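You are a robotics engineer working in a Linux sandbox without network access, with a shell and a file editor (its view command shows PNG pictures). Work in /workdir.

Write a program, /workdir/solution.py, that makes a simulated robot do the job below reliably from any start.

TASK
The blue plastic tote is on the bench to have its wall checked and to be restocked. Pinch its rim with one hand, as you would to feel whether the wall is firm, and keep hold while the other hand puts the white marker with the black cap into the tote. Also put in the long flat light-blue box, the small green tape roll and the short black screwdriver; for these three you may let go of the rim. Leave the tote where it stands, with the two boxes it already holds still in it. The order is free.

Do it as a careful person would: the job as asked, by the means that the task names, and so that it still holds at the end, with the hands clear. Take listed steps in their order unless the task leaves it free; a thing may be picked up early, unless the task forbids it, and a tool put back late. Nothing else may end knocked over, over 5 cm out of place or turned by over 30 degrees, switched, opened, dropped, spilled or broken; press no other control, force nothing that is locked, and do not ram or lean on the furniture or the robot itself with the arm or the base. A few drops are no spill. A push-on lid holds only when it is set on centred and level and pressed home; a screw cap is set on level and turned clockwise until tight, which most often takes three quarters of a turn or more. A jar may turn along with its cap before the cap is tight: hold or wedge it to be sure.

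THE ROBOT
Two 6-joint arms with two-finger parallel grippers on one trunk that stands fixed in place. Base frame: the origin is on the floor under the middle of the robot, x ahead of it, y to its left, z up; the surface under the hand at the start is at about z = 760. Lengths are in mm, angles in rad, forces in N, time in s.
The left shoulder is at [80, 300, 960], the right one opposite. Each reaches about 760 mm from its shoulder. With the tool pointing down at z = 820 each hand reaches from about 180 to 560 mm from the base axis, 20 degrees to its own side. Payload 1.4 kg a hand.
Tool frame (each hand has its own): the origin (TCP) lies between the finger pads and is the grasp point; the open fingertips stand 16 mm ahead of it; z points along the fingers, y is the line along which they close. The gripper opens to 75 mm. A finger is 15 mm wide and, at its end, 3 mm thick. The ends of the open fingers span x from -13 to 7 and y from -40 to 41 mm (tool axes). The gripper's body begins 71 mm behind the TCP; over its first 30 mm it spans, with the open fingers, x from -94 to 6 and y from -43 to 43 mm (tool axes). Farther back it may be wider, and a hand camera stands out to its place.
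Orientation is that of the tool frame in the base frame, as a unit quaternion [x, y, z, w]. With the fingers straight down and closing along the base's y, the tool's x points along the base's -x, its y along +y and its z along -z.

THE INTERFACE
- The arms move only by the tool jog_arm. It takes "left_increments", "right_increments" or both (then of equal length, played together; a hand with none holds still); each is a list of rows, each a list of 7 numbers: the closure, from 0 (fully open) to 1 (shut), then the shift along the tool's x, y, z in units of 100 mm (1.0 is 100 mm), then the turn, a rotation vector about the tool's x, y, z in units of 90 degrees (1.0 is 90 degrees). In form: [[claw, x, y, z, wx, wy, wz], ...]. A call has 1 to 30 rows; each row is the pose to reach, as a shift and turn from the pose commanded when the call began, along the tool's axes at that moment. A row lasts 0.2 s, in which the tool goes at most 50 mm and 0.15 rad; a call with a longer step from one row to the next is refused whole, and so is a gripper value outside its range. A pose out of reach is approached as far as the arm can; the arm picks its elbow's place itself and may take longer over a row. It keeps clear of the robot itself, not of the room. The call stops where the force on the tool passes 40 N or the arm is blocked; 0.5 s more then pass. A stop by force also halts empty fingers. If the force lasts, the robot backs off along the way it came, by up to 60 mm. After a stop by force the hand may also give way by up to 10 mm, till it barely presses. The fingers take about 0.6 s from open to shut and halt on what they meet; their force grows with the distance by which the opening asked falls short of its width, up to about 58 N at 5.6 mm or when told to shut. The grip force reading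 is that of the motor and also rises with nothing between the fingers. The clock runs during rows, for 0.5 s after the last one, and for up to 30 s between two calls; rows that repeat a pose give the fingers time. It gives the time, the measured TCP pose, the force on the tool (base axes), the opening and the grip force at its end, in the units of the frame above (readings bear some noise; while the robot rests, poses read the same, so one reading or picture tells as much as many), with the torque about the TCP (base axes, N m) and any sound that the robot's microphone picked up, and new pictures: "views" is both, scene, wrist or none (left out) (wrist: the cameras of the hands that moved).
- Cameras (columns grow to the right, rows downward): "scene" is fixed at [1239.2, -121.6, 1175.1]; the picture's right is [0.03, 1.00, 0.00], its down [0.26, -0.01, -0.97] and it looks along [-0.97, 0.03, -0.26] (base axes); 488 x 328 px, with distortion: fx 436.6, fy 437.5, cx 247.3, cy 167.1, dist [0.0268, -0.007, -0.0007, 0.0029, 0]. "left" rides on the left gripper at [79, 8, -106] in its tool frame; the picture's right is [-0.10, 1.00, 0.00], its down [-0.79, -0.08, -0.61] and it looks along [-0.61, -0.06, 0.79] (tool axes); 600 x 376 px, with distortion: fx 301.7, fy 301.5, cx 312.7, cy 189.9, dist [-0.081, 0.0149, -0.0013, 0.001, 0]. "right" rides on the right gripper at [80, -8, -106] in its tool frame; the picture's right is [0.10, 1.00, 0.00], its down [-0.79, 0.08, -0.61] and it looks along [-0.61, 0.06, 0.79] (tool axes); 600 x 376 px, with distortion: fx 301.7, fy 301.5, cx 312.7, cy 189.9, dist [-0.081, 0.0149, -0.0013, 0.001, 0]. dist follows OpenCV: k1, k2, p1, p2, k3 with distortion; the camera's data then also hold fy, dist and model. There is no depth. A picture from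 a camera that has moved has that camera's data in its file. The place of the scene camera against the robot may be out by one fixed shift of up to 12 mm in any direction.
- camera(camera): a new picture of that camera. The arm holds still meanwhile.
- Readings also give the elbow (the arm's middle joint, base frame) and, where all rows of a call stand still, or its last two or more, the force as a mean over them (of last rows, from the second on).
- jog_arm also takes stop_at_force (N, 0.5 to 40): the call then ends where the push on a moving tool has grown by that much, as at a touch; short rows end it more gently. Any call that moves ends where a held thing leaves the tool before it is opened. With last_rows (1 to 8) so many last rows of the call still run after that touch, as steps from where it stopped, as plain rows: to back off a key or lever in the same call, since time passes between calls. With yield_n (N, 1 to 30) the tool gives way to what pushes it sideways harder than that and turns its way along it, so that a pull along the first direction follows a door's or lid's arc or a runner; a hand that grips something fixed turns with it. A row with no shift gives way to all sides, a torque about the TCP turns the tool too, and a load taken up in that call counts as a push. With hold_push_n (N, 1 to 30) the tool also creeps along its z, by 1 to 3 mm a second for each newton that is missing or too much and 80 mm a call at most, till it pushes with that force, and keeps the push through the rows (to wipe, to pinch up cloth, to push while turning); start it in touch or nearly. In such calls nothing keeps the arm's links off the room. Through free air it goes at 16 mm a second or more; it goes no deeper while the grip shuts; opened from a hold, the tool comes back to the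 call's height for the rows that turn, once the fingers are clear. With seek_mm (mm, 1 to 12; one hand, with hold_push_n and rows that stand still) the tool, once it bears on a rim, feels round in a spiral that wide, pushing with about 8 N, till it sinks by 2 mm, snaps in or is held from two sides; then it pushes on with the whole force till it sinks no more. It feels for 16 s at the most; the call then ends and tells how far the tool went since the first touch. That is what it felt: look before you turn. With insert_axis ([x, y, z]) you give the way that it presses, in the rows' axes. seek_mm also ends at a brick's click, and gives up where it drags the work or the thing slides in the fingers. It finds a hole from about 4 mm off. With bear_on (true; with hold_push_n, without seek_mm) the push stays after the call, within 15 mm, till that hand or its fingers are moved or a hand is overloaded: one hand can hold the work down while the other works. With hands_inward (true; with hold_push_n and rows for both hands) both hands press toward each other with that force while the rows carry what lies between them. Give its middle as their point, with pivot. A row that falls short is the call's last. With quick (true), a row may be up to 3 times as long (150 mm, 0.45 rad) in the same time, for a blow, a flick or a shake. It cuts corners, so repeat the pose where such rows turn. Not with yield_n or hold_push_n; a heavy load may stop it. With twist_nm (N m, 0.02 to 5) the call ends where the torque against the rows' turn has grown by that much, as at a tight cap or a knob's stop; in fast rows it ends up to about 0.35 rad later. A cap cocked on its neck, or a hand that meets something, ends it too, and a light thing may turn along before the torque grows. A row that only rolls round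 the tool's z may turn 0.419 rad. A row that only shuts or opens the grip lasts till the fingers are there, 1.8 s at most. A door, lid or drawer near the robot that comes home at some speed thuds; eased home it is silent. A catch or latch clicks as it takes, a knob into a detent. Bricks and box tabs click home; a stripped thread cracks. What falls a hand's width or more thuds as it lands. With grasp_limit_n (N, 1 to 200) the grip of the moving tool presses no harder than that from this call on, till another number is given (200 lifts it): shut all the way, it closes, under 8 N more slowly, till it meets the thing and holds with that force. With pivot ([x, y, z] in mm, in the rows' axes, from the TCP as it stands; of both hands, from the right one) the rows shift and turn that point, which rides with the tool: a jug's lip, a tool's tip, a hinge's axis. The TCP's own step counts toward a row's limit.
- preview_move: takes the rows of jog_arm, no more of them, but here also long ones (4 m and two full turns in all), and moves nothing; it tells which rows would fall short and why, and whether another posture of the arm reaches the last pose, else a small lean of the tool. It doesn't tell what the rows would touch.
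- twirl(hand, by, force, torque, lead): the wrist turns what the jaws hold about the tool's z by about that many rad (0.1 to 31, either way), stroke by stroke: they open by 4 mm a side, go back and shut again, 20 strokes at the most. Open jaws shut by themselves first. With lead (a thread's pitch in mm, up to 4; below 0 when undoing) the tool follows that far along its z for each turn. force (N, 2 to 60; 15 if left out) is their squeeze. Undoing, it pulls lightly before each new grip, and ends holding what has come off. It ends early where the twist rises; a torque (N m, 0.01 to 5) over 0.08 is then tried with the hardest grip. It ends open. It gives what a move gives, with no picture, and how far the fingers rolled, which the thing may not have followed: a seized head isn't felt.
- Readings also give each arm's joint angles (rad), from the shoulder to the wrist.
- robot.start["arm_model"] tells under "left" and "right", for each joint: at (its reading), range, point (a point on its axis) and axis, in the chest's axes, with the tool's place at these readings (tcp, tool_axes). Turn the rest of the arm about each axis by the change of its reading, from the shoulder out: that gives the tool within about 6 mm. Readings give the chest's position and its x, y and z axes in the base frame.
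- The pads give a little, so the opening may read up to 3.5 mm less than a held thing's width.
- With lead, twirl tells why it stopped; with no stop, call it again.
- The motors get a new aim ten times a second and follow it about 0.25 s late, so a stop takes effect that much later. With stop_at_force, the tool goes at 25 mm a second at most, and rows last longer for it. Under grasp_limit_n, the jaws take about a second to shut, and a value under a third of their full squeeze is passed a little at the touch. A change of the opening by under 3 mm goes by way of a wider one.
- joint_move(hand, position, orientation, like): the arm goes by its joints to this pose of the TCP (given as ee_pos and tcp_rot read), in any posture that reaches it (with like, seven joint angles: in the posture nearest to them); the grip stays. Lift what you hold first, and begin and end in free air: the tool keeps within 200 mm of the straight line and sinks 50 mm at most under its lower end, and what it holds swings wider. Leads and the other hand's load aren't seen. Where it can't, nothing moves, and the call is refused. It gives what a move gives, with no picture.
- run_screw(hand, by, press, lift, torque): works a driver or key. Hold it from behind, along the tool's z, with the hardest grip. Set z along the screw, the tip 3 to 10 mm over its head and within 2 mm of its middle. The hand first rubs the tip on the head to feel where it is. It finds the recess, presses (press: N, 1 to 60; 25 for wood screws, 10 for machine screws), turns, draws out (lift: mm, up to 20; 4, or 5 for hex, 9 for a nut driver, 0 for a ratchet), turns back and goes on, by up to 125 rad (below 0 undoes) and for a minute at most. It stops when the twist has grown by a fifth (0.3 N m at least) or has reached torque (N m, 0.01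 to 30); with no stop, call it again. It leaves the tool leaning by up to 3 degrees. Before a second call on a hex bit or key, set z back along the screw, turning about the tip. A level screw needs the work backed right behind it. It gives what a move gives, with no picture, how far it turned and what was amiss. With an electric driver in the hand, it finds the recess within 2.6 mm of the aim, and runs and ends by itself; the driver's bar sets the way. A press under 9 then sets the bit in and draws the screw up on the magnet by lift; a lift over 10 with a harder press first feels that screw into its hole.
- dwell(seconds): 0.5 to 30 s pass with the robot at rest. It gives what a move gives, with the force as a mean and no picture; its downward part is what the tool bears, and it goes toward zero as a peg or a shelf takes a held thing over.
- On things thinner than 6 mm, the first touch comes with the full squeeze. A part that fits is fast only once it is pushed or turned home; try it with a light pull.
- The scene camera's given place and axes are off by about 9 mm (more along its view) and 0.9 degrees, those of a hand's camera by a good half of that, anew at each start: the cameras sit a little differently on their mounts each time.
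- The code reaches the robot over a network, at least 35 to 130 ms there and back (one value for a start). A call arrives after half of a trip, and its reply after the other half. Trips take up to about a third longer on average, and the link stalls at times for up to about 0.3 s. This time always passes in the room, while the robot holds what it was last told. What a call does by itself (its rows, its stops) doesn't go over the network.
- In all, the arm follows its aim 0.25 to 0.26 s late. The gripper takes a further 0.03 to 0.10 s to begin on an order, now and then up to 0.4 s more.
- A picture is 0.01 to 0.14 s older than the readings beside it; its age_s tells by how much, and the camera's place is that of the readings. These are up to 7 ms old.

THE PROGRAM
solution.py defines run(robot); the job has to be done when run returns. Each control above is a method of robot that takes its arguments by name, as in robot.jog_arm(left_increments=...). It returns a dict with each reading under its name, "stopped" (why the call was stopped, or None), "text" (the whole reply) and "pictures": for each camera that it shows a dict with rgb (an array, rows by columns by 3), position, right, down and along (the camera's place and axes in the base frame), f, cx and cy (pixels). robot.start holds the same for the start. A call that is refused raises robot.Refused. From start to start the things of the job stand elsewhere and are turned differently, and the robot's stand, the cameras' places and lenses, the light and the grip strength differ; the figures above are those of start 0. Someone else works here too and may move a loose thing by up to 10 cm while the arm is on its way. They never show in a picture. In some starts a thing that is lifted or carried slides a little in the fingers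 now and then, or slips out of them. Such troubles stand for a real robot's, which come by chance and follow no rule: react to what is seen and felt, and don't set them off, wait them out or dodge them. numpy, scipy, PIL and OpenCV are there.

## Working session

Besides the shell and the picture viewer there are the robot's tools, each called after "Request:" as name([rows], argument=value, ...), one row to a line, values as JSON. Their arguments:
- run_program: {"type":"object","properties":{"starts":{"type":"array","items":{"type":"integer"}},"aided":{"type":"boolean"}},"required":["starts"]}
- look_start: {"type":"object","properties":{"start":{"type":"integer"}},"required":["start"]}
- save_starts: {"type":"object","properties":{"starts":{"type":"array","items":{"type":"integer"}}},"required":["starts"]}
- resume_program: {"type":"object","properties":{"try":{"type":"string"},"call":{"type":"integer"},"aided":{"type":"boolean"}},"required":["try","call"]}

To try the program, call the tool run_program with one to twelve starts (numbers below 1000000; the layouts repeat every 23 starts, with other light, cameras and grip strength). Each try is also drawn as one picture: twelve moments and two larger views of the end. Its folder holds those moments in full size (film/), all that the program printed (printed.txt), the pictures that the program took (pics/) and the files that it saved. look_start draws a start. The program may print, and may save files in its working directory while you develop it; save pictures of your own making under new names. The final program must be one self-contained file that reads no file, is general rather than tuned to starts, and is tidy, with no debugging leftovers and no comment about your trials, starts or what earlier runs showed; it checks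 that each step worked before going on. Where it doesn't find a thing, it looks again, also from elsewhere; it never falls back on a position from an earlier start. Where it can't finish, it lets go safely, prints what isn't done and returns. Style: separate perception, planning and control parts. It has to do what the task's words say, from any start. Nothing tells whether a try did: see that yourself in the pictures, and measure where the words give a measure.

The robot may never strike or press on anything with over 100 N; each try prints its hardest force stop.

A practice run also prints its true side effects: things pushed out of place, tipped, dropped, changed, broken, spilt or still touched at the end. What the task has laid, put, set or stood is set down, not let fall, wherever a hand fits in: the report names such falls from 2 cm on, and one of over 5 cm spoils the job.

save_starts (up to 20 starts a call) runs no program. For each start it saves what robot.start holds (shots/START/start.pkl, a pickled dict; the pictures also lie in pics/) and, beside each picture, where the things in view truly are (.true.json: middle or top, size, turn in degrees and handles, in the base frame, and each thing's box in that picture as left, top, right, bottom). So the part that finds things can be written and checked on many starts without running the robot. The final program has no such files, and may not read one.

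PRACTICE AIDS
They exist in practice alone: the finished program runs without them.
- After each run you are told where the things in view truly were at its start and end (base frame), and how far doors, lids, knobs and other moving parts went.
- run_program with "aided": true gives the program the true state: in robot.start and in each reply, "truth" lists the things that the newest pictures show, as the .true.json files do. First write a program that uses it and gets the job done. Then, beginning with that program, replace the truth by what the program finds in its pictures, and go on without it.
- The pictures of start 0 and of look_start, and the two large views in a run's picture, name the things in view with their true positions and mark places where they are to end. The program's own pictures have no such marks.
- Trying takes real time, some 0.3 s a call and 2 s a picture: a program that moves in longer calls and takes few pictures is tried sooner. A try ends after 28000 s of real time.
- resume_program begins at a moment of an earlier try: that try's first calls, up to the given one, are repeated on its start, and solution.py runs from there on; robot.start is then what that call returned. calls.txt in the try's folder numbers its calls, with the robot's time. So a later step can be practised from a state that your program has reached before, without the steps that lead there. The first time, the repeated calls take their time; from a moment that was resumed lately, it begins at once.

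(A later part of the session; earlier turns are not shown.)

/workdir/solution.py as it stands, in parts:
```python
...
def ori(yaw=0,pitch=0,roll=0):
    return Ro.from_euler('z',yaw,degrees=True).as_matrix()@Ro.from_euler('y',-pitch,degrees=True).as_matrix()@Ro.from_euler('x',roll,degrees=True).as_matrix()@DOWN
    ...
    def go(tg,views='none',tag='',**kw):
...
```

```bash
cd /workdir; ls runs/003_start0 runs/003_start0/pics | head -30; cat runs/003_start0/printed.txt | cut -c1-200 | head -100
```

```text
runs/003_start0:
calls.txt
film
film.png
log.pkl
pics
printed.txt
solution.py

runs/003_start0/pics:
000_left.json
000_left.png
000_right.json
000_right.png
000_scene.json
000_scene.png
002_left.json
002_left.png
002_right.json
002_right.png
004_left.json
004_left.png
004_right.json
004_right.png
007_left.json
007_left.png
007_right.json
007_right.png
009_left.json
009_left.png
m0 left None 1.6 err [-1.4  0.8 -4.9] [-0.2  1.1 -0.2] [0.7, 2.0, -2.0] [0.169, 0.028, 0.0, 1.723, 1.237, 1.593, 0.164]
m0 right None 1.6 err [ 1.   1.2 -4.4] [0.3 0.9 0. ] [1.0, 0.0, -2.5] [0.173, 0.033, 0.0, 1.714, 1.237, 1.592, 0.169]
c0 left None 2.4 err [-1.  -0.6 -0.2] [ 0.1 -0.1  0.2] [-0.2, 0.0, -1.9] [0.176, 0.014, 0.0, 1.717, 1.237, 1.604, 0.178]
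c0 right None 2.4 err [-0.3  0.1  0.9] [-0.3 -0.1 -0. ] [2.8, 0.0, -1.1] [0.178, 0.017, 0.0, 1.71, 1.243, 1.607, 0.175]
time_s: 2.4
left_ee_pos: [329.0, 249.4, 999.8]
left_tcp_rot: [-0.002, 0.996, 0.001, 0.088]
left_contact_force: [-0.2, 0.0, -1.9]
left_wrist_torque: [-0.04, -0.01, -0.04]
left_finger_gap: 75.0
left_finger_force: 0.0
left_joint angles: [0.176, 0.014, 0.0, 1.717, 1.237, 1.604, 0.178]
left_elbow: [82.4, 296.1, 1223.1]
right_ee_pos: [329.7, -249.9, 1000.9]
right_tcp_rot: [0.0, 0.996, -0.003, 0.088]
right_contact_force: [2.8, 0.0, -1.1]
right_wrist_torque: [0.05, 0.0, 0.09]
right_finger_gap: 74.9
right_finger_force: 0.1
right_joint angles: [0.178, 0.017, 0.0, 1.71, 1.243, 1.607, 0.175]
right_elbow: [83.1, -296.5, 1224.0]
left joints allow a turn about the tool's z of: [2.269, -1.92]
right joints allow a turn about the tool's z of: [1.92, -2.269]
chest position: [-0.0, -0.1, 960.0]
chest axes: [[1.0, 0.0, 0.0], [0.0, 1.0, 0.0], [0.0, 0.0, 1.0]]
dict_keys(['stopped', 'text', 'time_s', 'left_ee_pos', 'left_tcp_rot', 'left_contact_force', 'left_wrist_torque', 'left_finger_gap', 'left_finger_force', 'left_joint angles', 'left_elbow', 'right_ee_p
m1 left None 4.0 err [1.5 1.8 3.2] [ 0.6 -0.7  0.8] [-0.8, 1.6, -1.4] [0.201, 0.014, 0.0, 1.703, 1.248, 1.531, -0.309]
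m1 right None 4.0 err [ 0.1 -2.6  2.8] [-0.4 -0.7 -0.6] [5.3, 1.1, 2.6] [0.195, 0.007, 0.0, 1.712, 1.246, 1.525, -0.314]
c1 left None 4.8 err [ 1.  -1.   3.2] [-0.3 -0.5 -0.5] [-0.3, 0.6, 0.5] [0.201, 0.014, 0.0, 1.703, 1.248, 1.511, -0.326]
c1 right None 4.8 err [-0.8  0.7  2.5] [ 0.1 -0.6  0.1] [0.7, -0.1, 2.0] [0.202, 0.009, 0.0, 1.712, 1.248, 1.517, -0.318]
m2 left None 7.2 err [ 1.7 -3.1  1.3] [-0.6 -0.4 -0.9] [-0.1, -0.4, 0.9] [0.155, 0.017, 0.0, 1.707, 1.272, 1.669, 0.658]
m2 right None 7.2 err [ 0.4  3.1 -1.1] [ 0.5 -0.1  1.2] [-1.1, 0.5, -0.6] [0.155, 0.017, 0.0, 1.716, 1.267, 1.669, 0.653]
c2 left None 8.0 err [-0.2  0.3 -1.5] [0.1 0.1 0.2] [1.6, -0.9, 0.8] [0.15, 0.017, 0.0, 1.717, 1.274, 1.682, 0.668]
c2 right None 8.0 err [-1.   0.4 -1.2] [ 0.3  0.5 -0.1] [-1.6, 1.2, 0.1] [0.148, 0.017, 0.0, 1.716, 1.279, 1.672, 0.667]
m3 left None 10.4 err [-0.9  4.1 -2.1] [0.4 0.5 1.2] [-6.6, 3.2, -4.9] [0.269, 0.202, 0.0, 1.325, 1.285, 1.496, -0.222]
m3 right None 10.4 err [ 1.2 -3.8  0.2] [-0.7 -0.4 -1.6] [-4.5, -1.3, -3.9] [0.272, 0.199, 0.0, 1.321, 1.278, 1.506, -0.218]
c3 left None 11.2 err [-1.4  0.  -1.8] [0.2 0.3 0. ] [-0.2, 0.8, -0.3] [0.276, 0.201, 0.0, 1.325, 1.283, 1.487, -0.234]
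c3 right None 11.2 err [ 0.1 -0.5  0.3] [ 0.1 -0.   0.3] [-1.7, -1.1, -1.6] [0.274, 0.202, 0.0, 1.316, 1.283, 1.484, -0.239]
m4 left None 12.8 err [-3.2  1.8 10. ] [-1.9 -1.7  1.1] [-9.3, 4.8, -4.9] [0.393, 0.641, 0.0, 0.929, 1.532, 1.552, -0.375]
m4 right None 12.8 err [-6.  -1.5  5. ] [ 1.4 -1.  -0.6] [-5.4, -2.0, -2.1] [0.398, 0.639, 0.0, 0.953, 1.524, 1.555, -0.375]
c4 left None 13.6 err [-2.2  0.8  5.9] [-1.2 -1.6  0.3] [-6.8, 4.2, -1.4] [0.4, 0.651, 0.0, 0.93, 1.525, 1.564, -0.38]
c4 right None 13.6 err [-3.2 -1.2  1.8] [ 0.9 -0.4 -0.6] [-4.5, -2.4, -1.4] [0.398, 0.668, 0.0, 0.922, 1.539, 1.56, -0.377]
m5 left None 15.6 err [ 1.1  0.  -9.3] [0.6 1.2 0.2] [8.2, -4.0, 1.9] [0.459, 0.606, 0.0, 1.073, 1.487, 1.569, -1.107]
m5 right None 15.6 err [ 2.2  0.3 -6.1] [-0.5  0.3 -0.2] [3.2, 1.5, 0.3] [0.461, 0.597, 0.0, 1.073, 1.482, 1.576, -1.108]
c5 left None 16.4 err [ 0.2 -0.2 -1.9] [ 0.1  0.1 -0. ] [0.9, 0.0, 0.1] [0.463, 0.579, 0.0, 1.082, 1.484, 1.571, -1.11]
c5 right None 16.4 err [ 0.1 -0.6  1.1] [-0.1 -0.2  0.3] [4.9, 1.0, 0.9] [0.463, 0.572, 0.0, 1.08, 1.485, 1.574, -1.114]
m6 left None 17.6 err [-0.9 -0.9  2.4] [ 0.6 -0.1 -0.4] [5.7, -1.5, 3.3] [0.271, 0.414, 0.0, 1.292, 1.365, 1.328, -1.299]
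m6 right None 17.6 err [0.2 0.8 0.9] [-0.3  0.1  0.1] [8.5, 2.0, 2.3] [0.267, 0.419, 0.0, 1.29, 1.363, 1.323, -1.297]
c6 left None 18.4 err [-0.4 -0.8  1.1] [ 0.  -0.2 -0.1] [7.6, -3.5, 2.5] [0.265, 0.415, 0.0, 1.295, 1.36, 1.321, -1.3]
c6 right None 18.4 err [-0.6 -0.1 -1. ] [-0.3  0.   0.3] [4.8, 1.8, 0.5] [0.265, 0.417, 0.0, 1.3, 1.36, 1.323, -1.3]
m7 left None 21.2 err [ 0.1 -0.8  5.6] [-0.9 -0.7 -0.8] [-10.2, 2.5, -3.9] [0.26, 0.73, 0.0, 0.883, 1.515, 1.559, -0.105]
m7 right None 21.2 err [-1.6  2.   5.2] [ 1.1 -0.4  0.4] [-10.6, -3.8, -4.7] [0.26, 0.724, 0.0, 0.894, 1.511, 1.553, -0.096]
c7 left None 22.2 err [ 0.5 -0.7  2.4] [-0.3 -0.4  0.1] [-2.0, 0.1, 1.3] [0.26, 0.737, 0.0, 0.885, 1.511, 1.566, -0.087]
c7 right None 22.2 err [ 0.1 -0.8  1.8] [ 0.2 -0.3  0.2] [2.5, 0.9, 0.6] [0.258, 0.733, 0.0, 0.894, 1.51, 1.569, -0.094]
m8 left None 24.5 err [ 0.6  0.4 -9.9] [0.3 1.4 0.2] [2.1, -0.9, 0.2] [0.18, 0.705, 0.0, 0.991, 1.47, 1.573, 0.707]
m8 right None 24.5 err [ 0.8  1.  -7.3] [-0.4  0.7 -0. ] [8.6, 1.8, 2.7] [0.183, 0.695, 0.0, 0.998, 1.461, 1.576, 0.709]
c8 left None 25.2 err [ 0.6  0.2 -0.6] [ 0.3 -0.1  0.3] [6.1, -1.8, 1.5] [0.18, 0.677, 0.0, 0.998, 1.466, 1.574, 0.709]
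c8 right None 25.2 err [ 0.5 -0.8 -2.3] [-0.2  0.3 -0.3] [0.7, -0.3, -0.7] [0.18, 0.681, 0.0, 0.998, 1.464, 1.574, 0.707]
m9 left None 27.0 err [-0.9 -0.8  0.9] [ 0.3  0.  -0.5] [-3.4, 0.4, -1.4] [0.148, 0.546, 0.0, 1.203, 1.395, 1.574, 1.361]
m9 right None 27.0 err [-1.1  0.5  1.4] [-0.2 -0.   0.4] [6.6, -0.1, 1.7] [0.147, 0.545, 0.0, 1.203, 1.395, 1.573, 1.363]
c9 left None 27.8 err [-0.8  1.7 -0.2] [-0.1 -0.2  0. ] [4.2, -0.6, 0.7] [0.14, 0.539, 0.0, 1.218, 1.381, 1.571, 1.361]
c9 right None 27.8 err [ 0.1 -0.1  1.7] [ 0.3 -0.  -0.2] [3.4, 0.4, 0.9] [0.141, 0.546, 0.0, 1.203, 1.393, 1.567, 1.368]
m10 left None 30.7 err [0.4 0.2 1.4] [0.1 0.3 0.8] [6.5, 0.2, 1.4] [0.0, 0.435, 0.0, 1.524, 0.841, 1.578, 0.014]
m10 right None 30.7 err [ 0.1 -0.5  0.5] [-0.1  0.1 -0.6] [2.1, 0.1, 1.5] [-0.002, 0.431, 0.0, 1.531, 0.831, 1.576, 0.009]
c10 left None 31.5 err [-0.7  0.4 -0.4] [0.2 0.1 0. ] [5.1, 0.2, 1.0] [0.0, 0.429, 0.0, 1.539, 0.826, 1.576, 0.002]
c10 right None 31.5 err [-0.3 -0.2 -0.2] [ 0.1 -0.  -0.1] [1.0, 1.6, -0.9] [0.0, 0.426, 0.0, 1.543, 0.82, 1.569, 0.0]
m11 left None 32.9 err [-0.2 -0.8  6. ] [-0.2 -1.3 -0.1] [-4.5, 0.1, 0.1] [0.0, 0.667, 0.0, 1.384, 1.066, 1.567, -0.002]
m11 right None 32.9 err [ 0.4 -0.9  5.5] [-0.1 -1.   0.2] [-9.0, -0.6, -0.7] [0.0, 0.675, 0.0, 1.374, 1.075, 1.573, -0.003]
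c11 left None 33.7 err [-0.1 -0.3  0.2] [-0.1 -0.1 -0.1] [-3.3, -0.6, -0.2] [0.0, 0.695, 0.0, 1.367, 1.079, 1.569, -0.002]
c11 right None 33.7 err [0.7 0.2 1.1] [-0.1 -0.5  0.3] [-2.3, 1.0, 1.2] [0.002, 0.691, 0.0, 1.365, 1.079, 1.573, -0.003]
m12 left None 36.6 err [ 0.3  2.6 -7.6] [-0.1  1.2  0.5] [3.1, 0.0, 0.0] [0.093, 0.623, 0.0, 1.518, 1.021, 1.566, -1.121]
m12 right None 36.6 err [-1.1 -1.3 -8.2] [-0.1  1.3 -0.8] [9.2, 0.0, -0.4] [0.098, 0.621, 0.0, 1.524, 1.019, 1.569, -1.112]
c12 left None 37.6 err [ 0.7 -1.   0.1] [ 0.   0.  -0.3] [3.6, 0.1, 0.1] [0.105, 0.595, 0.0, 1.531, 1.016, 1.571, -1.124]
c12 right None 37.6 err [-0.6 -0.3 -0.5] [0.3 0.  0. ] [-2.3, 0.1, -1.2] [0.099, 0.592, 0.0, 1.539, 1.011, 1.567, -1.124]
m13 left None 42.5 err [-0.2 -2.3  0.8] [ 0.   0.2 -0.8] [-0.3, 0.6, -0.2] [-0.094, 0.593, 0.0, 1.531, 1.019, 1.571, 1.115]
m13 right None 42.5 err [1.5 2.7 0.7] [0.2 0.1 0.9] [5.8, -0.5, 0.2] [-0.096, 0.6, 0.0, 1.522, 1.021, 1.567, 1.108]
c13 left None 43.2 err [-0.3  0.9  0.2] [ 0.  -0.3  0. ] [4.2, 0.0, -0.6] [-0.103, 0.59, 0.0, 1.541, 1.009, 1.571, 1.117]
c13 right None 43.2 err [-1.2  0.9 -0.1] [-0.  -0.3  0.1] [5.5, 1.7, 0.1] [-0.099, 0.585, 0.0, 1.548, 1.004, 1.571, 1.121]
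m14 left None 46.1 err [-1.3  2.1 -2.4] [0.  0.3 1.1] [0.6, 0.1, -3.0] [-0.009, 0.438, 0.0, 1.417, 1.292, 1.571, 0.012]
m14 right None 46.1 err [-0.1 -3.  -2.1] [-0.1  0.7 -1.1] [4.5, -0.8, -2.0] [-0.009, 0.449, 0.0, 1.401, 1.302, 1.573, 0.01]
c14 left None 46.9 err [0.7 0.4 1.1] [ 0.  -0.1  0. ] [4.6, 1.4, -0.2] [-0.002, 0.438, 0.0, 1.401, 1.299, 1.571, -0.002]
c14 right None 46.9 err [1.7 0.5 3.9] [-0.1 -1.  -0.1] [4.2, 0.2, 1.2] [0.002, 0.428, 0.0, 1.405, 1.292, 1.573, 0.003]
g left None 47.9 err [0.1 0.3 1. ] [ 0.  -0.2  0. ] [-1.4, 0.2, -1.1] [-0.002, 0.435, 0.0, 1.401, 1.299, 1.571, -0.002]
g right None 47.9 err [-0.7  0.   0.2] [-0.   0.2  0.1] [3.2, -0.5, 1.4] [0.002, 0.428, 0.0, 1.405, 1.297, 1.573, 0.002]
g left None 48.7 err [ 0.1 -0.3  0.1] [ 0.   0.  -0.1] [3.1, -0.9, 0.1] [0.0, 0.435, 0.0, 1.401, 1.299, 1.571, -0.002]
g right None 48.7 err [-0.1  0.   0. ] [0. 0. 0.] [3.2, -0.4, 0.5] [0.002, 0.428, 0.0, 1.405, 1.297, 1.573, 0.002]
0.2 59.9 0.1 60.0 0.0
g left None 49.7 err [ 0.  -0.1  0. ] [0. 0. 0.] [2.0, 0.0, 0.0] [0.0, 0.435, 0.0, 1.401, 1.299, 1.571, -0.002]
g right None 49.7 err [ 0.  -0.2  0. ] [-0.   0.   0.1] [2.5, -0.4, 1.7] [0.002, 0.428, 0.0, 1.405, 1.297, 1.573, 0.0]
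g left None 50.5 err [0. 0. 0.] [0. 0. 0.] [2.5, 0.2, 0.7] [0.0, 0.435, 0.0, 1.401, 1.299, 1.571, -0.002]
g right None 50.5 err [0. 0. 0.] [0. 0. 0.] [2.8, 0.5, 0.7] [0.002, 0.428, 0.0, 1.405, 1.297, 1.573, 0.0]
0.4 45.1 0.2 45.2 0.0
g left None 51.5 err [0.  0.  0.1] [0. 0. 0.] [3.6, 0.4, -0.2] [0.0, 0.435, 0.0, 1.401, 1.299, 1.571, -0.002]
g right None 51.5 err [0. 0. 0.] [-0.   0.   0.1] [3.1, -0.2, 0.6] [0.002, 0.428, 0.0, 1.405, 1.297, 1.573, 0.0]
g left None 52.5 err [ 0.  -0.1  0. ] [0. 0. 0.] [2.3, -0.9, -0.6] [0.0, 0.435, 0.0, 1.401, 1.299, 1.571, -0.002]
g right None 52.5 err [0. 0. 0.] [0. 0. 0.] [3.4, -0.5, -0.1] [0.002, 0.428, 0.0, 1.405, 1.297, 1.573, 0.0]
0.6 30.1 0.0 29.9 0.0
g left None 53.5 err [0. 0. 0.] [0. 0. 0.] [2.4, 0.3, -0.5] [0.0, 0.435, 0.0, 1.401, 1.299, 1.571, -0.002]
g right None 53.5 err [0.  0.2 0. ] [0. 0. 0.] [3.0, -0.5, 0.7] [0.002, 0.428, 0.0, 1.405, 1.297, 1.573, -0.002]
g left None 54.3 err [0. 0. 0.] [0. 0. 0.] [3.2, 0.0, -0.9] [0.0, 0.435, 0.0, 1.401, 1.299, 1.571, -0.002]
```

View /workdir/runs/003_start0/film.png

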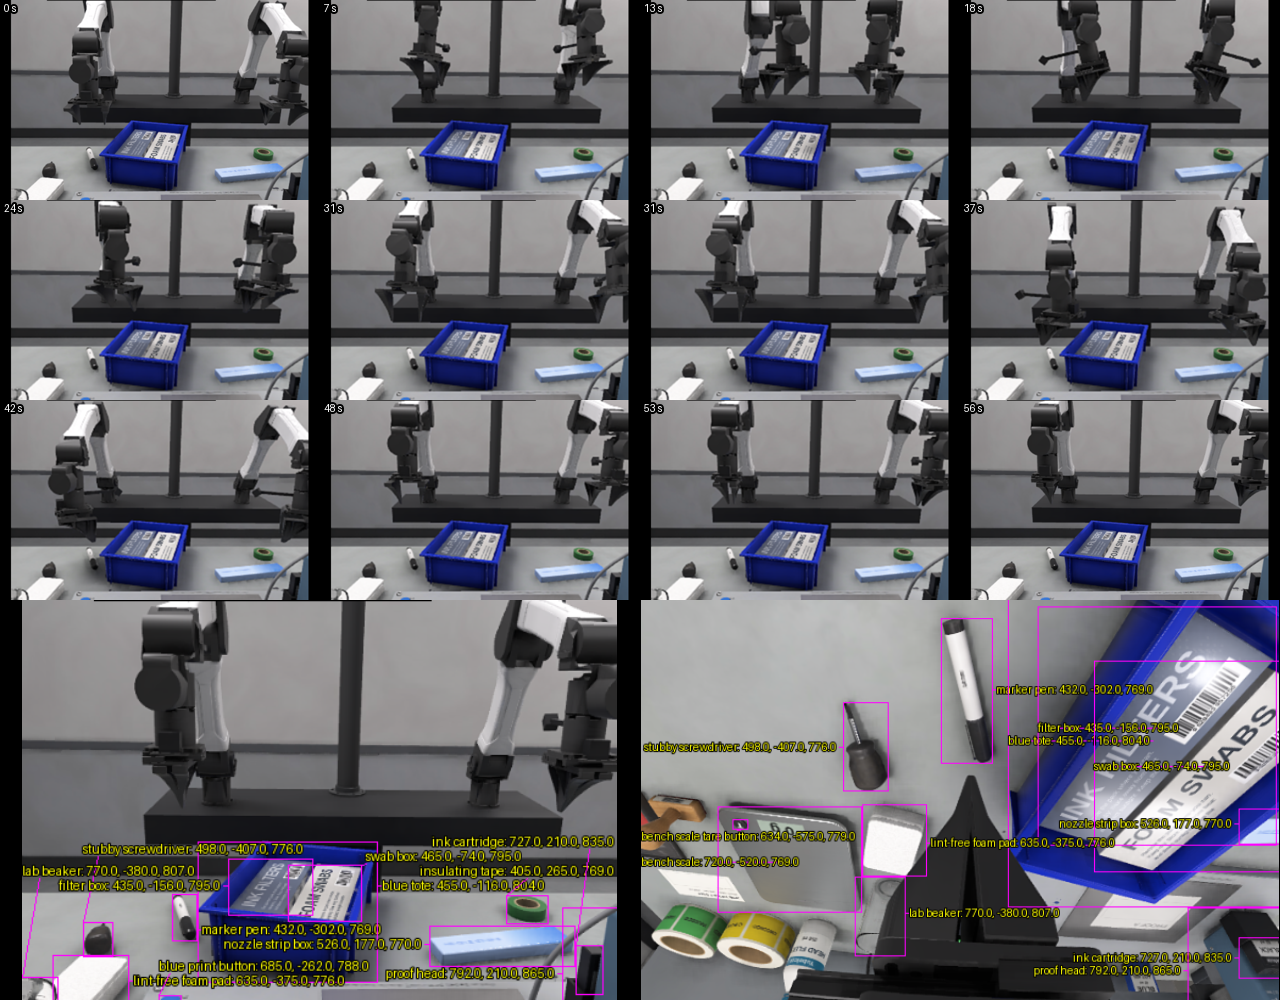

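```bash
cd /workdir; cat > dev/lm.py <<'E'
import sys,pickle,cv2,numpy as np
log=pickle.load(open(sys.argv[1],'rb'))
cam=sys.argv[2]
ims=[]
for i,(tag,tg,cl,r) in enumerate(log):
    if cam in r.get('pictures',{}):
        im=r['pictures'][cam]['rgb'][:,:,::-1].copy()
        cv2.putText(im,f'{i} {tag}',(5,20),0,0.6,(0,255,255),2)
        ims.append(cv2.resize(im,(450,282)))
while len(ims)%4: ims.append(np.zeros_like(ims[0]))
cv2.imwrite(f'dev/lm.png',np.vstack([np.hstack(ims[i:i+4]) for i in range(0,len(ims),4)]))
E
python3 dev/lm.py runs/003_start0/log.pkl right
```

```text
(no output)
```

View /workdir/dev/lm.png

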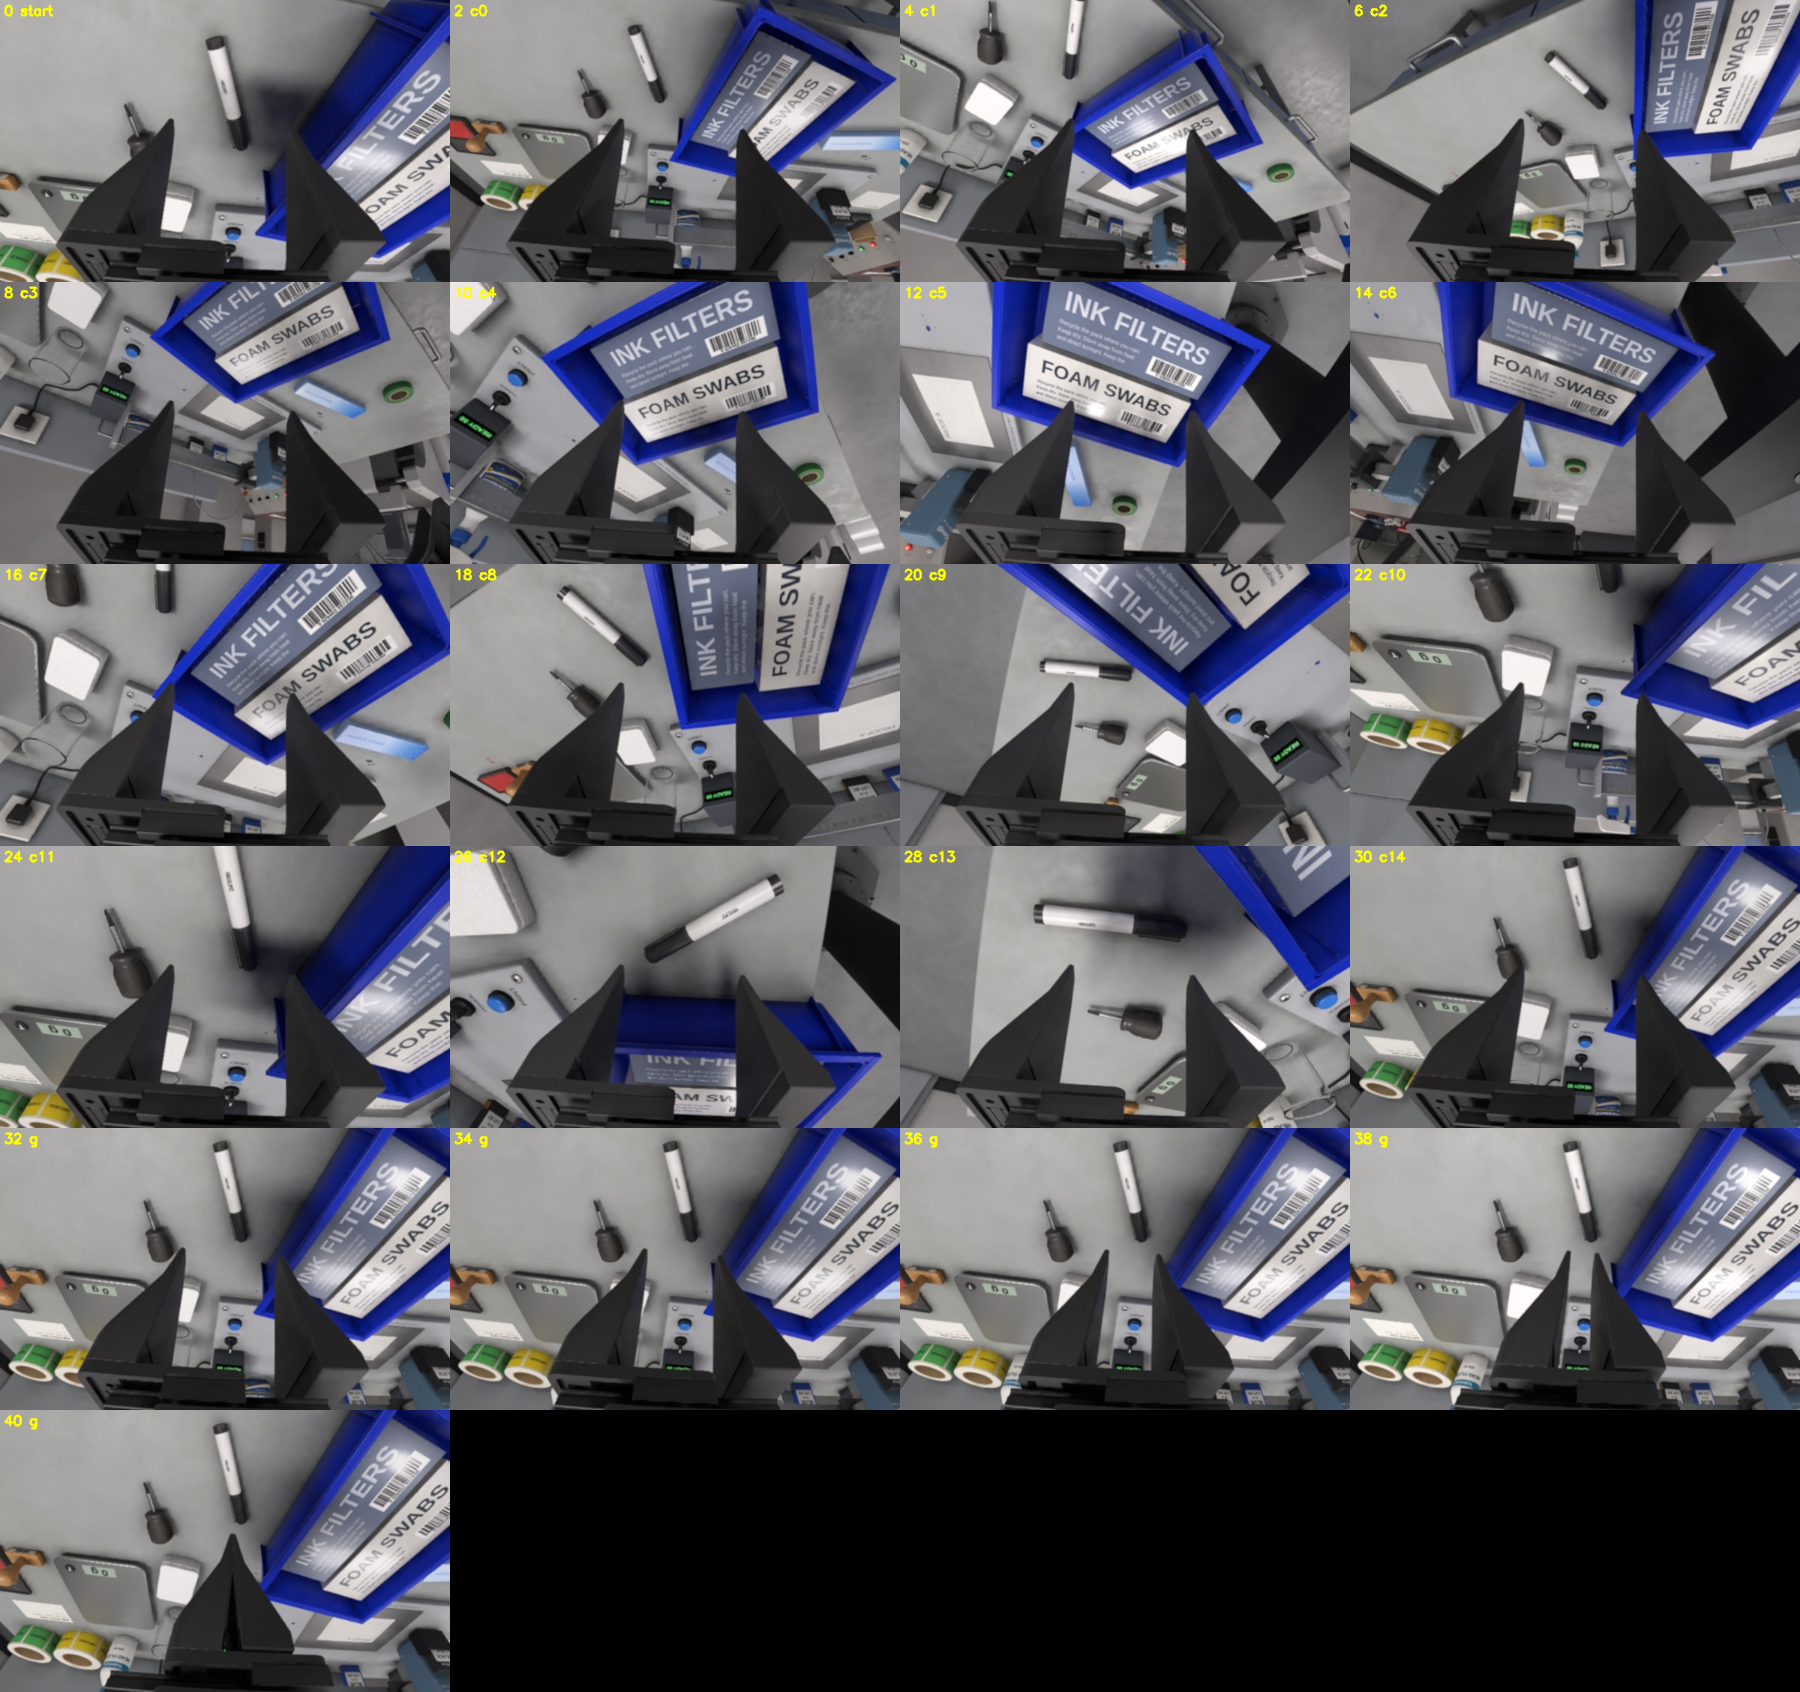

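```bash
cd /workdir; cat > dev/z.py <<'E'
import sys,pickle,cv2,numpy as np
log=pickle.load(open(sys.argv[1],'rb'))
ims=[]
for a in sys.argv[2:]:
    cam,i=a.split(':')
    im=log[int(i)][3]['pictures'][cam]['rgb'][:,:,::-1]
    im=(255*(im/255.)**0.6).astype(np.uint8)
    ims.append(cv2.resize(im,None,fx=2.5,fy=2.5,interpolation=cv2.INTER_CUBIC))
cv2.imwrite('dev/z.png',np.vstack(ims))
E
python3 dev/z.py runs/003_start0/log.pkl right:18 right:26; python3 - <<'E'
import pickle
log=pickle.load(open('/workdir/runs/003_start0/log.pkl','rb'))
r=log[2][3]
print(r.keys()); print(r['truth'] if not isinstance(r['truth'],list) else r['truth'][:3])
E
```

```text
dict_keys(['stopped', 'text', 'time_s', 'left_ee_pos', 'left_tcp_rot', 'left_contact_force', 'left_wrist_torque', 'left_finger_gap', 'left_finger_force', 'left_joint angles', 'left_elbow', 'right_ee_pos', 'right_tcp_rot', 'right_contact_force', 'right_wrist_torque', 'right_finger_gap', 'right_finger_force', 'right_joint angles', 'right_elbow', "left joints allow a turn about the tool's z of", "right joints allow a turn about the tool's z of", 'chest position', 'chest axes', 'truth', 'pictures'])
[{'name': 'marker pen', 'centre': [432.0, -302.0, 769.0], 'size': [135.0, 20.0, 18.0], 'yaw': 20.0, 'tilt': 0, 'foot_top_z': [760.0, 778.0]}, {'name': 'blue tote', 'centre': [455.0, -116.0, 804.0], 'size': [208.0, 284.0, 88.0], 'yaw': 77.0, 'tilt': 0, 'foot_top_z': [760.0, 848.0]}, {'name': 'nozzle strip box', 'centre': [526.0, 177.0, 770.0], 'size': [205.0, 46.0, 20.0], 'yaw': 100.0, 'tilt': 0, 'foot_top_z': [760.0, 780.0]}]
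```

View /workdir/dev/z.png

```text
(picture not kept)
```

```bash
cd /workdir; cat > dev/zg.py <<'E'
import sys,pickle,cv2,numpy as np
log=pickle.load(open(sys.argv[1],'rb'))
ims=[]
for a in sys.argv[2:]:
    cam,i=a.split(':')
    im=log[int(i)][3]['pictures'][cam]['rgb'][:,:,::-1]
    im=(255*np.clip(im/200.,0,1)**0.6).astype(np.uint8)
    x0,y0=50,130; k=3
    im=cv2.resize(im[y0:,x0:560],None,fx=k,fy=k,interpolation=cv2.INTER_CUBIC)
    for x in range(x0,560,50): cv2.line(im,((x-x0)*k+1,0),((x-x0)*k+1,12),(0,255,255),1); cv2.putText(im,str(x),((x-x0)*k,25),0,0.45,(0,255,255),1)
    for y in range(150,376,50): cv2.line(im,(0,(y-y0)*k+1),(12,(y-y0)*k+1),(0,255,255),1); cv2.putText(im,str(y),(14,(y-y0)*k),0,0.45,(0,255,255),1)
    ims.append(im)
cv2.imwrite('dev/z.png',np.vstack(ims))
E
python3 dev/zg.py runs/003_start0/log.pkl left:30 left:38
```

```text
(no output)
```

View /workdir/dev/z.png

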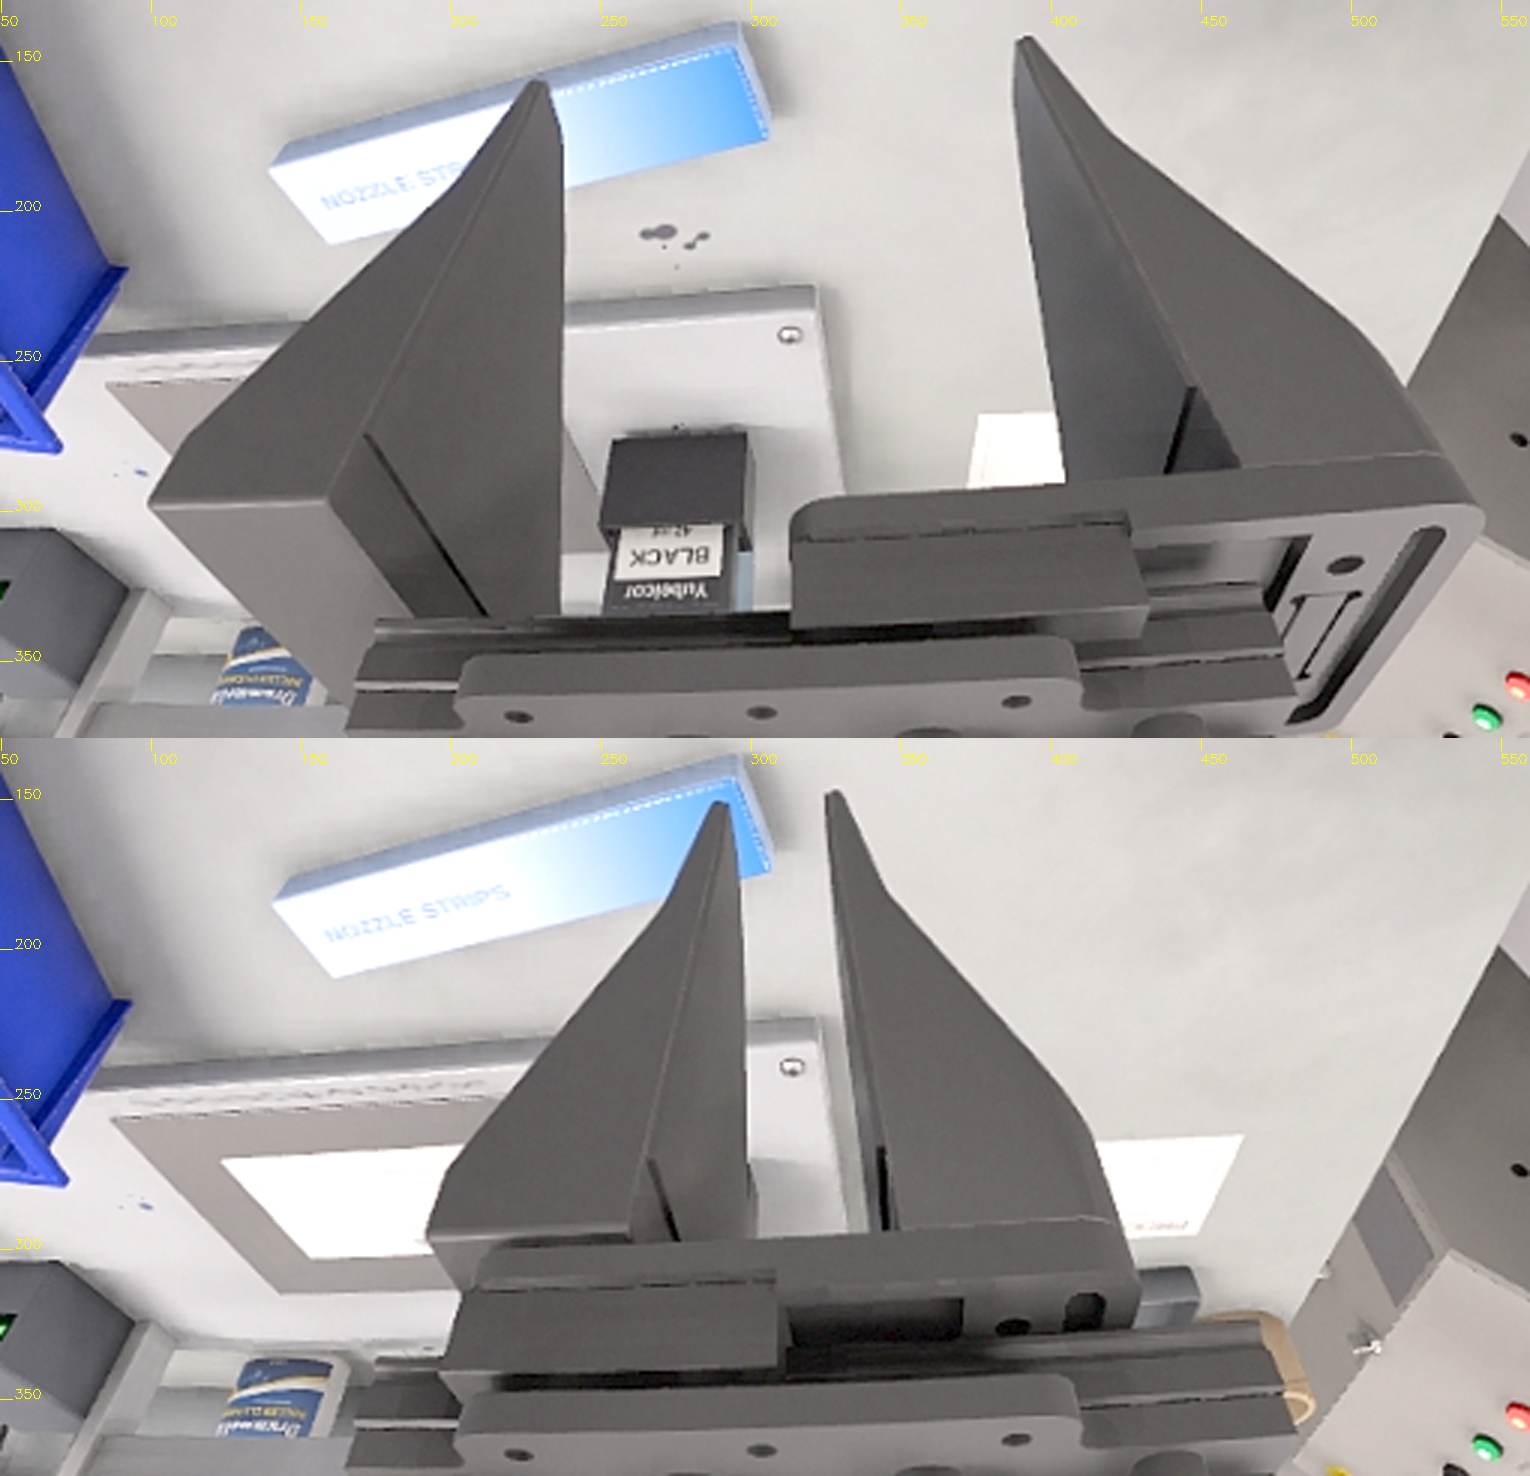

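```bash
cd /workdir; cat > dev/tri.py <<'E'
import numpy as np,cv2
K=np.array([[301.7,0,312.7],[0,301.5,189.9],[0,0,1]]);D=np.array([-0.081,0.0149,-0.0013,0.001,0])
pos=np.array([79.5,7.8,-105.5]); al=np.array([-0.61,-0.06,0.79]); ri=np.array([-0.098,0.995,0]); dn=np.cross(al,ri)
R=np.array([ri,dn,al]).T
def ray(X,Y):
    u=cv2.undistortPoints(np.array([[[50+(X-1)/3,130+(Y-1)/3]]],float),K,D)[0,0]
    return R@np.r_[u,1]
for n,a,b,s in [('Ltip',(538,81),(721,63),-1),('Lkink',(455,182),(668,167),-1),('Lout',(188,436),(450,427),-1),('Lbase',(148,502),(426,495),-1),('Lbasein',(330,497),(630,490),-1),('Lpad',(563,138),(740,112),-1),
   ('Rtip',(1027,36),(834,52),1),('Rkink',(1113,133),(889,152),1),('Rout',(1362,330),(1078,370),1),('Rbase',(1484,515),(1141,547),1),('Rrack',(790,520),(465,557),1)]:
    r1,r2=ray(*a),ray(*b)
    t,res,_,_=np.linalg.lstsq(np.c_[r1,-r2],np.array([0,s*30.,0]),rcond=None)
    print(n,np.round(pos+r1*t[0],1),np.sqrt(res))
E
python3 dev/tri.py
python3 - <<'E'
s=open('/workdir/solution.py').read()
i=s.index("    seq=[")
s=s[:i]+'''    A=np.array
    # the right hand looks at the left one
    for i,(yl,cl) in enumerate([(0,0),(-45,0),(-90,0),(45,0),(90,0),(90,1),(0,1)]):
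        claw['left']=cl; claw['right']=1
        tg={'left':(A([380,170,960.]),ori(yl,0)),'right':(A([380,-120,1080.]),ori(90,50))}
        if i==0:
            go({'left':(A([380,250,1000.]),ori(0,0)),'right':(A([380,-250,1080.]),ori(45,30))},tag='pre')
        go(tg,tag=f'm{i}')
        r=go(tg,views='both',tag=f'c{i}')
    pickle.dump(log,open('log.pkl','wb'))
'''
open('/workdir/solution.py','w').write(s)
E
```

```text
Ltip [  7.5 -40.1  19.3] [0.25728737]
Lkink [  8.4 -45.6  -7.9] [0.27544359]
Lout [  7.3 -64.4 -48.8] [0.13554792]
Lbase [  7.5 -64.3 -57. ] [0.03118054]
Lbasein [  7.6 -44.2 -57.1] [0.37873477]
Lpad [ -2.6 -38.1  17.1] [1.83406663]
Rtip [ 8.5 37.9 18.4] [0.00536496]
Rkink [ 7.2 44.2 -7. ] [0.17603007]
Rout [  6.   60.3 -43.3] [1.72445918]
Rbase [  5.7  60.8 -64.9] [0.15962917]
Rrack [  7.5   0.8 -61.4] [2.05471134]
```

Request:
run_program(starts=[4], aided=true)

```text
start 4: the program ran to its end; ended at 25 s after 15 calls; force stops 0; side effects: none; picture: runs/004_start4/film.png
truly, at the start (base frame, mm): marker pen middle [443.0, -242.0, 769.0], turned -20.0 degrees; blue tote middle [482.0, -71.0, 804.0], turned 99.0 degrees; nozzle strip box middle [436.0, 256.0, 770.0], turned 149.0 degrees; insulating tape middle [583.0, 402.0, 769.0], turned -64.0 degrees; stubby screwdriver middle [397.0, -360.0, 776.0], turned -100.0 degrees; filter box middle [479.0, -115.0, 795.0], turned -171.0 degrees; lint-free foam pad middle [635.0, -325.0, 776.0]; swab box middle [475.0, -29.0, 795.0], turned -171.0 degrees; blue print button middle [685.0, -212.0, 788.0], slid to -0.0 (shut 0.0, open 4.0); ink cartridge middle [727.0, 260.0, 835.0], turned -90.0 degrees; bench scale tare button middle [634.0, -525.0, 779.0], slid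 to -0.0 (shut 0.0, open 2.0); cartridge drawer middle [480.0, -90.0, 609.0], slid to 0.0 (shut 0.0, open 340.0); proof printer power switch middle [750.0, -212.0, 790.0], turned to 90.0 degrees (shut 0.0, open 90.0); bench scale middle [720.0, -470.0, 769.0], turned -90.0 degrees; lab beaker middle [770.0, -330.0, 807.0], turned -90.0 degrees; proof head middle [792.0, 260.0, 865.0], slid to 0.0 (shut 0.0, open 350.0)
truly, at the end (base frame, mm): marker pen middle [443.0, -242.0, 769.0], turned -20.0 degrees; blue tote middle [482.0, -71.0, 804.0], turned 99.0 degrees; nozzle strip box middle [436.0, 256.0, 770.0], turned 149.0 degrees; insulating tape middle [583.0, 402.0, 769.0], turned -64.0 degrees; stubby screwdriver middle [397.0, -360.0, 776.0], turned -100.0 degrees; swab box middle [475.0, -29.0, 795.0], turned -171.0 degrees; filter box middle [479.0, -115.0, 795.0], turned -171.0 degrees; ink cartridge middle [727.0, 260.0, 835.0], turned -90.0 degrees; proof sheet middle [740.0, 80.0, 782.0], its own corners [[686.0, 153.0, 782.0], [689.0, 5.0, 782.0], [794.0, 7.0, 782.0], [791.0, 155.0, 782.0]], 100% lying open; proof head middle [792.0, 260.0, 865.0], slid to 0.0 (shut 0.0, open 350.0); blue print button middle [685.0, -212.0, 788.0], slid to -0.0 (shut 0.0, open 4.0); cartridge drawer middle [480.0, -90.0, 609.0], slid to 0.0 (shut 0.0, open 340.0)
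truly, parts that move: blue print button slides from 0 (shut) to 4 (open) mm: -0 at the start, -0 to -0 on the way, -0 at the end; bench scale tare button slides from 0 (shut) to 2 (open) mm: -0 at the start, -0 to -0 on the way, -0 at the end; cartridge drawer slides from 0 (shut) to 340 (open) mm: 0 at the start, 0 to 0 on the way, 0 at the end; proof printer power switch turns from 0 (shut) to 90 (open) degrees: 90 at the start, 90 to 90 on the way, 90 at the end; proof head slides from 0 (shut) to 350 (open) mm: 0 at the start, 0 to 0 on the way, 0 at the end; tool drawer slides from 0 (shut) to 340 (open) mm: 0 at the start, 0 to 0 on the way, 0 at the end
2.3] [0.1 0.5 0.2] [-3.8, -0.3, -3.1] [0.25, 0.187, 0.0, 1.342, 1.337, 0.73, -1.197]
m2 left None 10.0 err [-0.3  0.9 -2.5] [ 0.6  0.7 -0.2] [4.3, -2.3, 1.1] [0.497, 0.368, 0.0, 1.478, 1.311, 1.574, -1.075]
m2 right None 10.0 err [-0.1  0.3 -1.6] [-0.1  0.4  0.2] [3.2, 1.0, 1.7] [0.248, 0.185, 0.0, 1.34, 1.339, 0.733, -1.199]
c2 left None 10.8 err [0.2 0.3 0.2] [ 0.2  0.  -0. ] [3.1, -1.3, 1.6] [0.497, 0.356, 0.0, 1.482, 1.304, 1.573, -1.073]
c2 right None 10.8 err [ 0.5  0.2 -0.4] [ 0.   0.2 -0.1] [1.7, 0.1, 0.8] [0.248, 0.185, 0.0, 1.337, 1.337, 0.733, -1.194]
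m3 left None 15.4 err [-0.8 -0.9  0.2] [-0.4  0.1 -0.5] [5.5, -0.6, 2.1] [0.274, 0.358, 0.0, 1.48, 1.304, 1.564, 1.051]
m3 right None 15.4 err [ 1.5  0.5 -0.3] [ 0.1 -0.  -0.1] [2.0, 0.1, 2.1] [0.248, 0.185, 0.0, 1.337, 1.333, 0.733, -1.194]
c3 left None 16.1 err [-1.  -0.5  1. ] [-0.3  0.   0. ] [5.1, -1.4, 0.8] [0.274, 0.353, 0.0, 1.484, 1.304, 1.566, 1.061]
c3 right None 16.1 err [ 1.7  0.  -0.2] [ 0.1 -0.  -0.1] [2.6, 1.4, 1.3] [0.246, 0.185, 0.0, 1.337, 1.333, 0.733, -1.196]
m4 left None 18.1 err [ 1.5 -0.3 -0.4] [-0.  -0.3  0.3] [5.5, -1.7, 0.2] [0.264, 0.229, 0.0, 1.649, 1.258, 1.571, 1.84]
m4 right None 18.1 err [ 0.8 -0.5 -0.6] [-0.4 -0.1 -0. ] [2.6, -0.4, -0.7] [0.25, 0.183, 0.0, 1.337, 1.337, 0.742, -1.196]
c4 left None 18.9 err [ 0.3  0.3 -0.1] [0. 0. 0.] [4.5, -1.1, -1.8] [0.262, 0.229, 0.0, 1.649, 1.264, 1.571, 1.833]
c4 right None 18.9 err [-0.4 -0.1  1.8] [-0.3 -0.4 -0. ] [2.3, 0.2, 1.3] [0.25, 0.176, 0.0, 1.337, 1.337, 0.742, -1.194]
m5 left None 20.2 err [-0.7  0.8 -0.3] [0.2 0.2 0. ] [2.1, -0.1, 0.0] [0.262, 0.229, 0.0, 1.649, 1.267, 1.573, 1.833]
m5 right None 20.2 err [-0.8 -0.3 -0.9] [-0.1 -0.1 -0.1] [2.5, -0.2, 2.3] [0.248, 0.175, 0.0, 1.353, 1.328, 0.737, -1.194]
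c5 left None 21.0 err [-0.6  0.7 -0.3] [0.2 0.2 0. ] [0.7, 0.4, -0.4] [0.262, 0.229, 0.0, 1.649, 1.267, 1.573, 1.833]
c5 right None 21.0 err [-3.  -0.8 -0.7] [0.  0.2 0.3] [-1.6, 0.7, -2.1] [0.246, 0.175, 0.0, 1.351, 1.342, 0.73, -1.206]
m6 left None 24.4 err [ 0.2 -0.3  3.9] [-0.2 -0.8  0.7] [-6.6, 2.2, -3.0] [0.342, 0.435, 0.0, 1.356, 1.337, 1.573, 0.354]
m6 right None 24.4 err [-0.7 -0.1  3. ] [ 0.2 -0.2  0. ] [-1.5, -0.1, -0.3] [0.246, 0.18, 0.0, 1.332, 1.344, 0.73, -1.197]
c6 left None 25.1 err [1.  1.  2.2] [-0.3 -0.3 -0.2] [1.9, -1.0, 2.0] [0.34, 0.442, 0.0, 1.353, 1.339, 1.569, 0.337]
c6 right None 25.1 err [-0.2  0.1  2.6] [ 0.2 -0.1  0.1] [-1.8, -0.8, -0.7] [0.246, 0.182, 0.0, 1.332, 1.344, 0.731, -1.197]
```

```bash
cd /workdir; cat > dev/ov.py <<'E'
import pickle,cv2,numpy as np
from scipy.spatial.transform import Rotation as Ro
log=pickle.load(open('runs/004_start4/log.pkl','rb'))
def proj(P,p):
    R=np.array([p['right'],p['down'],p['along']]).T
    K=np.array([[p['f'],0,p['cx']],[0,p['fy'],p['cy']],[0,0,1]])
    return cv2.projectPoints((np.array(P,float)-p['position'])@R,np.zeros(3),np.zeros(3),K,np.array(p['dist'],float))[0][:,0]
ims=[]
for tag,tg,cl,r in log:
    if tag[0]!='c': continue
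    p=r['pictures']['right']; im=p['rgb'][:,:,::-1]
    im=(255*np.clip(im/220.,0,1)**0.6).astype(np.uint8)
    im=cv2.resize(im,None,fx=1.5,fy=1.5)
    R=Ro.from_quat(r['left_tcp_rot']).as_matrix(); o=np.array(r['left_ee_pos'])
    for P,c in [((0,0,0),(0,0,255)),((79,8,-106),(0,255,0)),((-44,0,-166),(255,0,0)),((-44,0,-71),(255,0,0)),((-94,43,-71),(0,255,255)),((-94,-43,-71),(0,255,255)),((6,43,-71),(0,255,255)),((6,-43,-71),(0,255,255))]:
        u=proj([o+R@P],p)[0]*1.5; cv2.circle(im,tuple(int(v) for v in u),3,c,-1)
    ims.append(im)
ims=ims[:6]
cv2.imwrite('dev/z.png',np.vstack([np.hstack(ims[i:i+2]) for i in range(0,6,2)]))
E
python3 dev/ov.py
```

```text
(no output)
```

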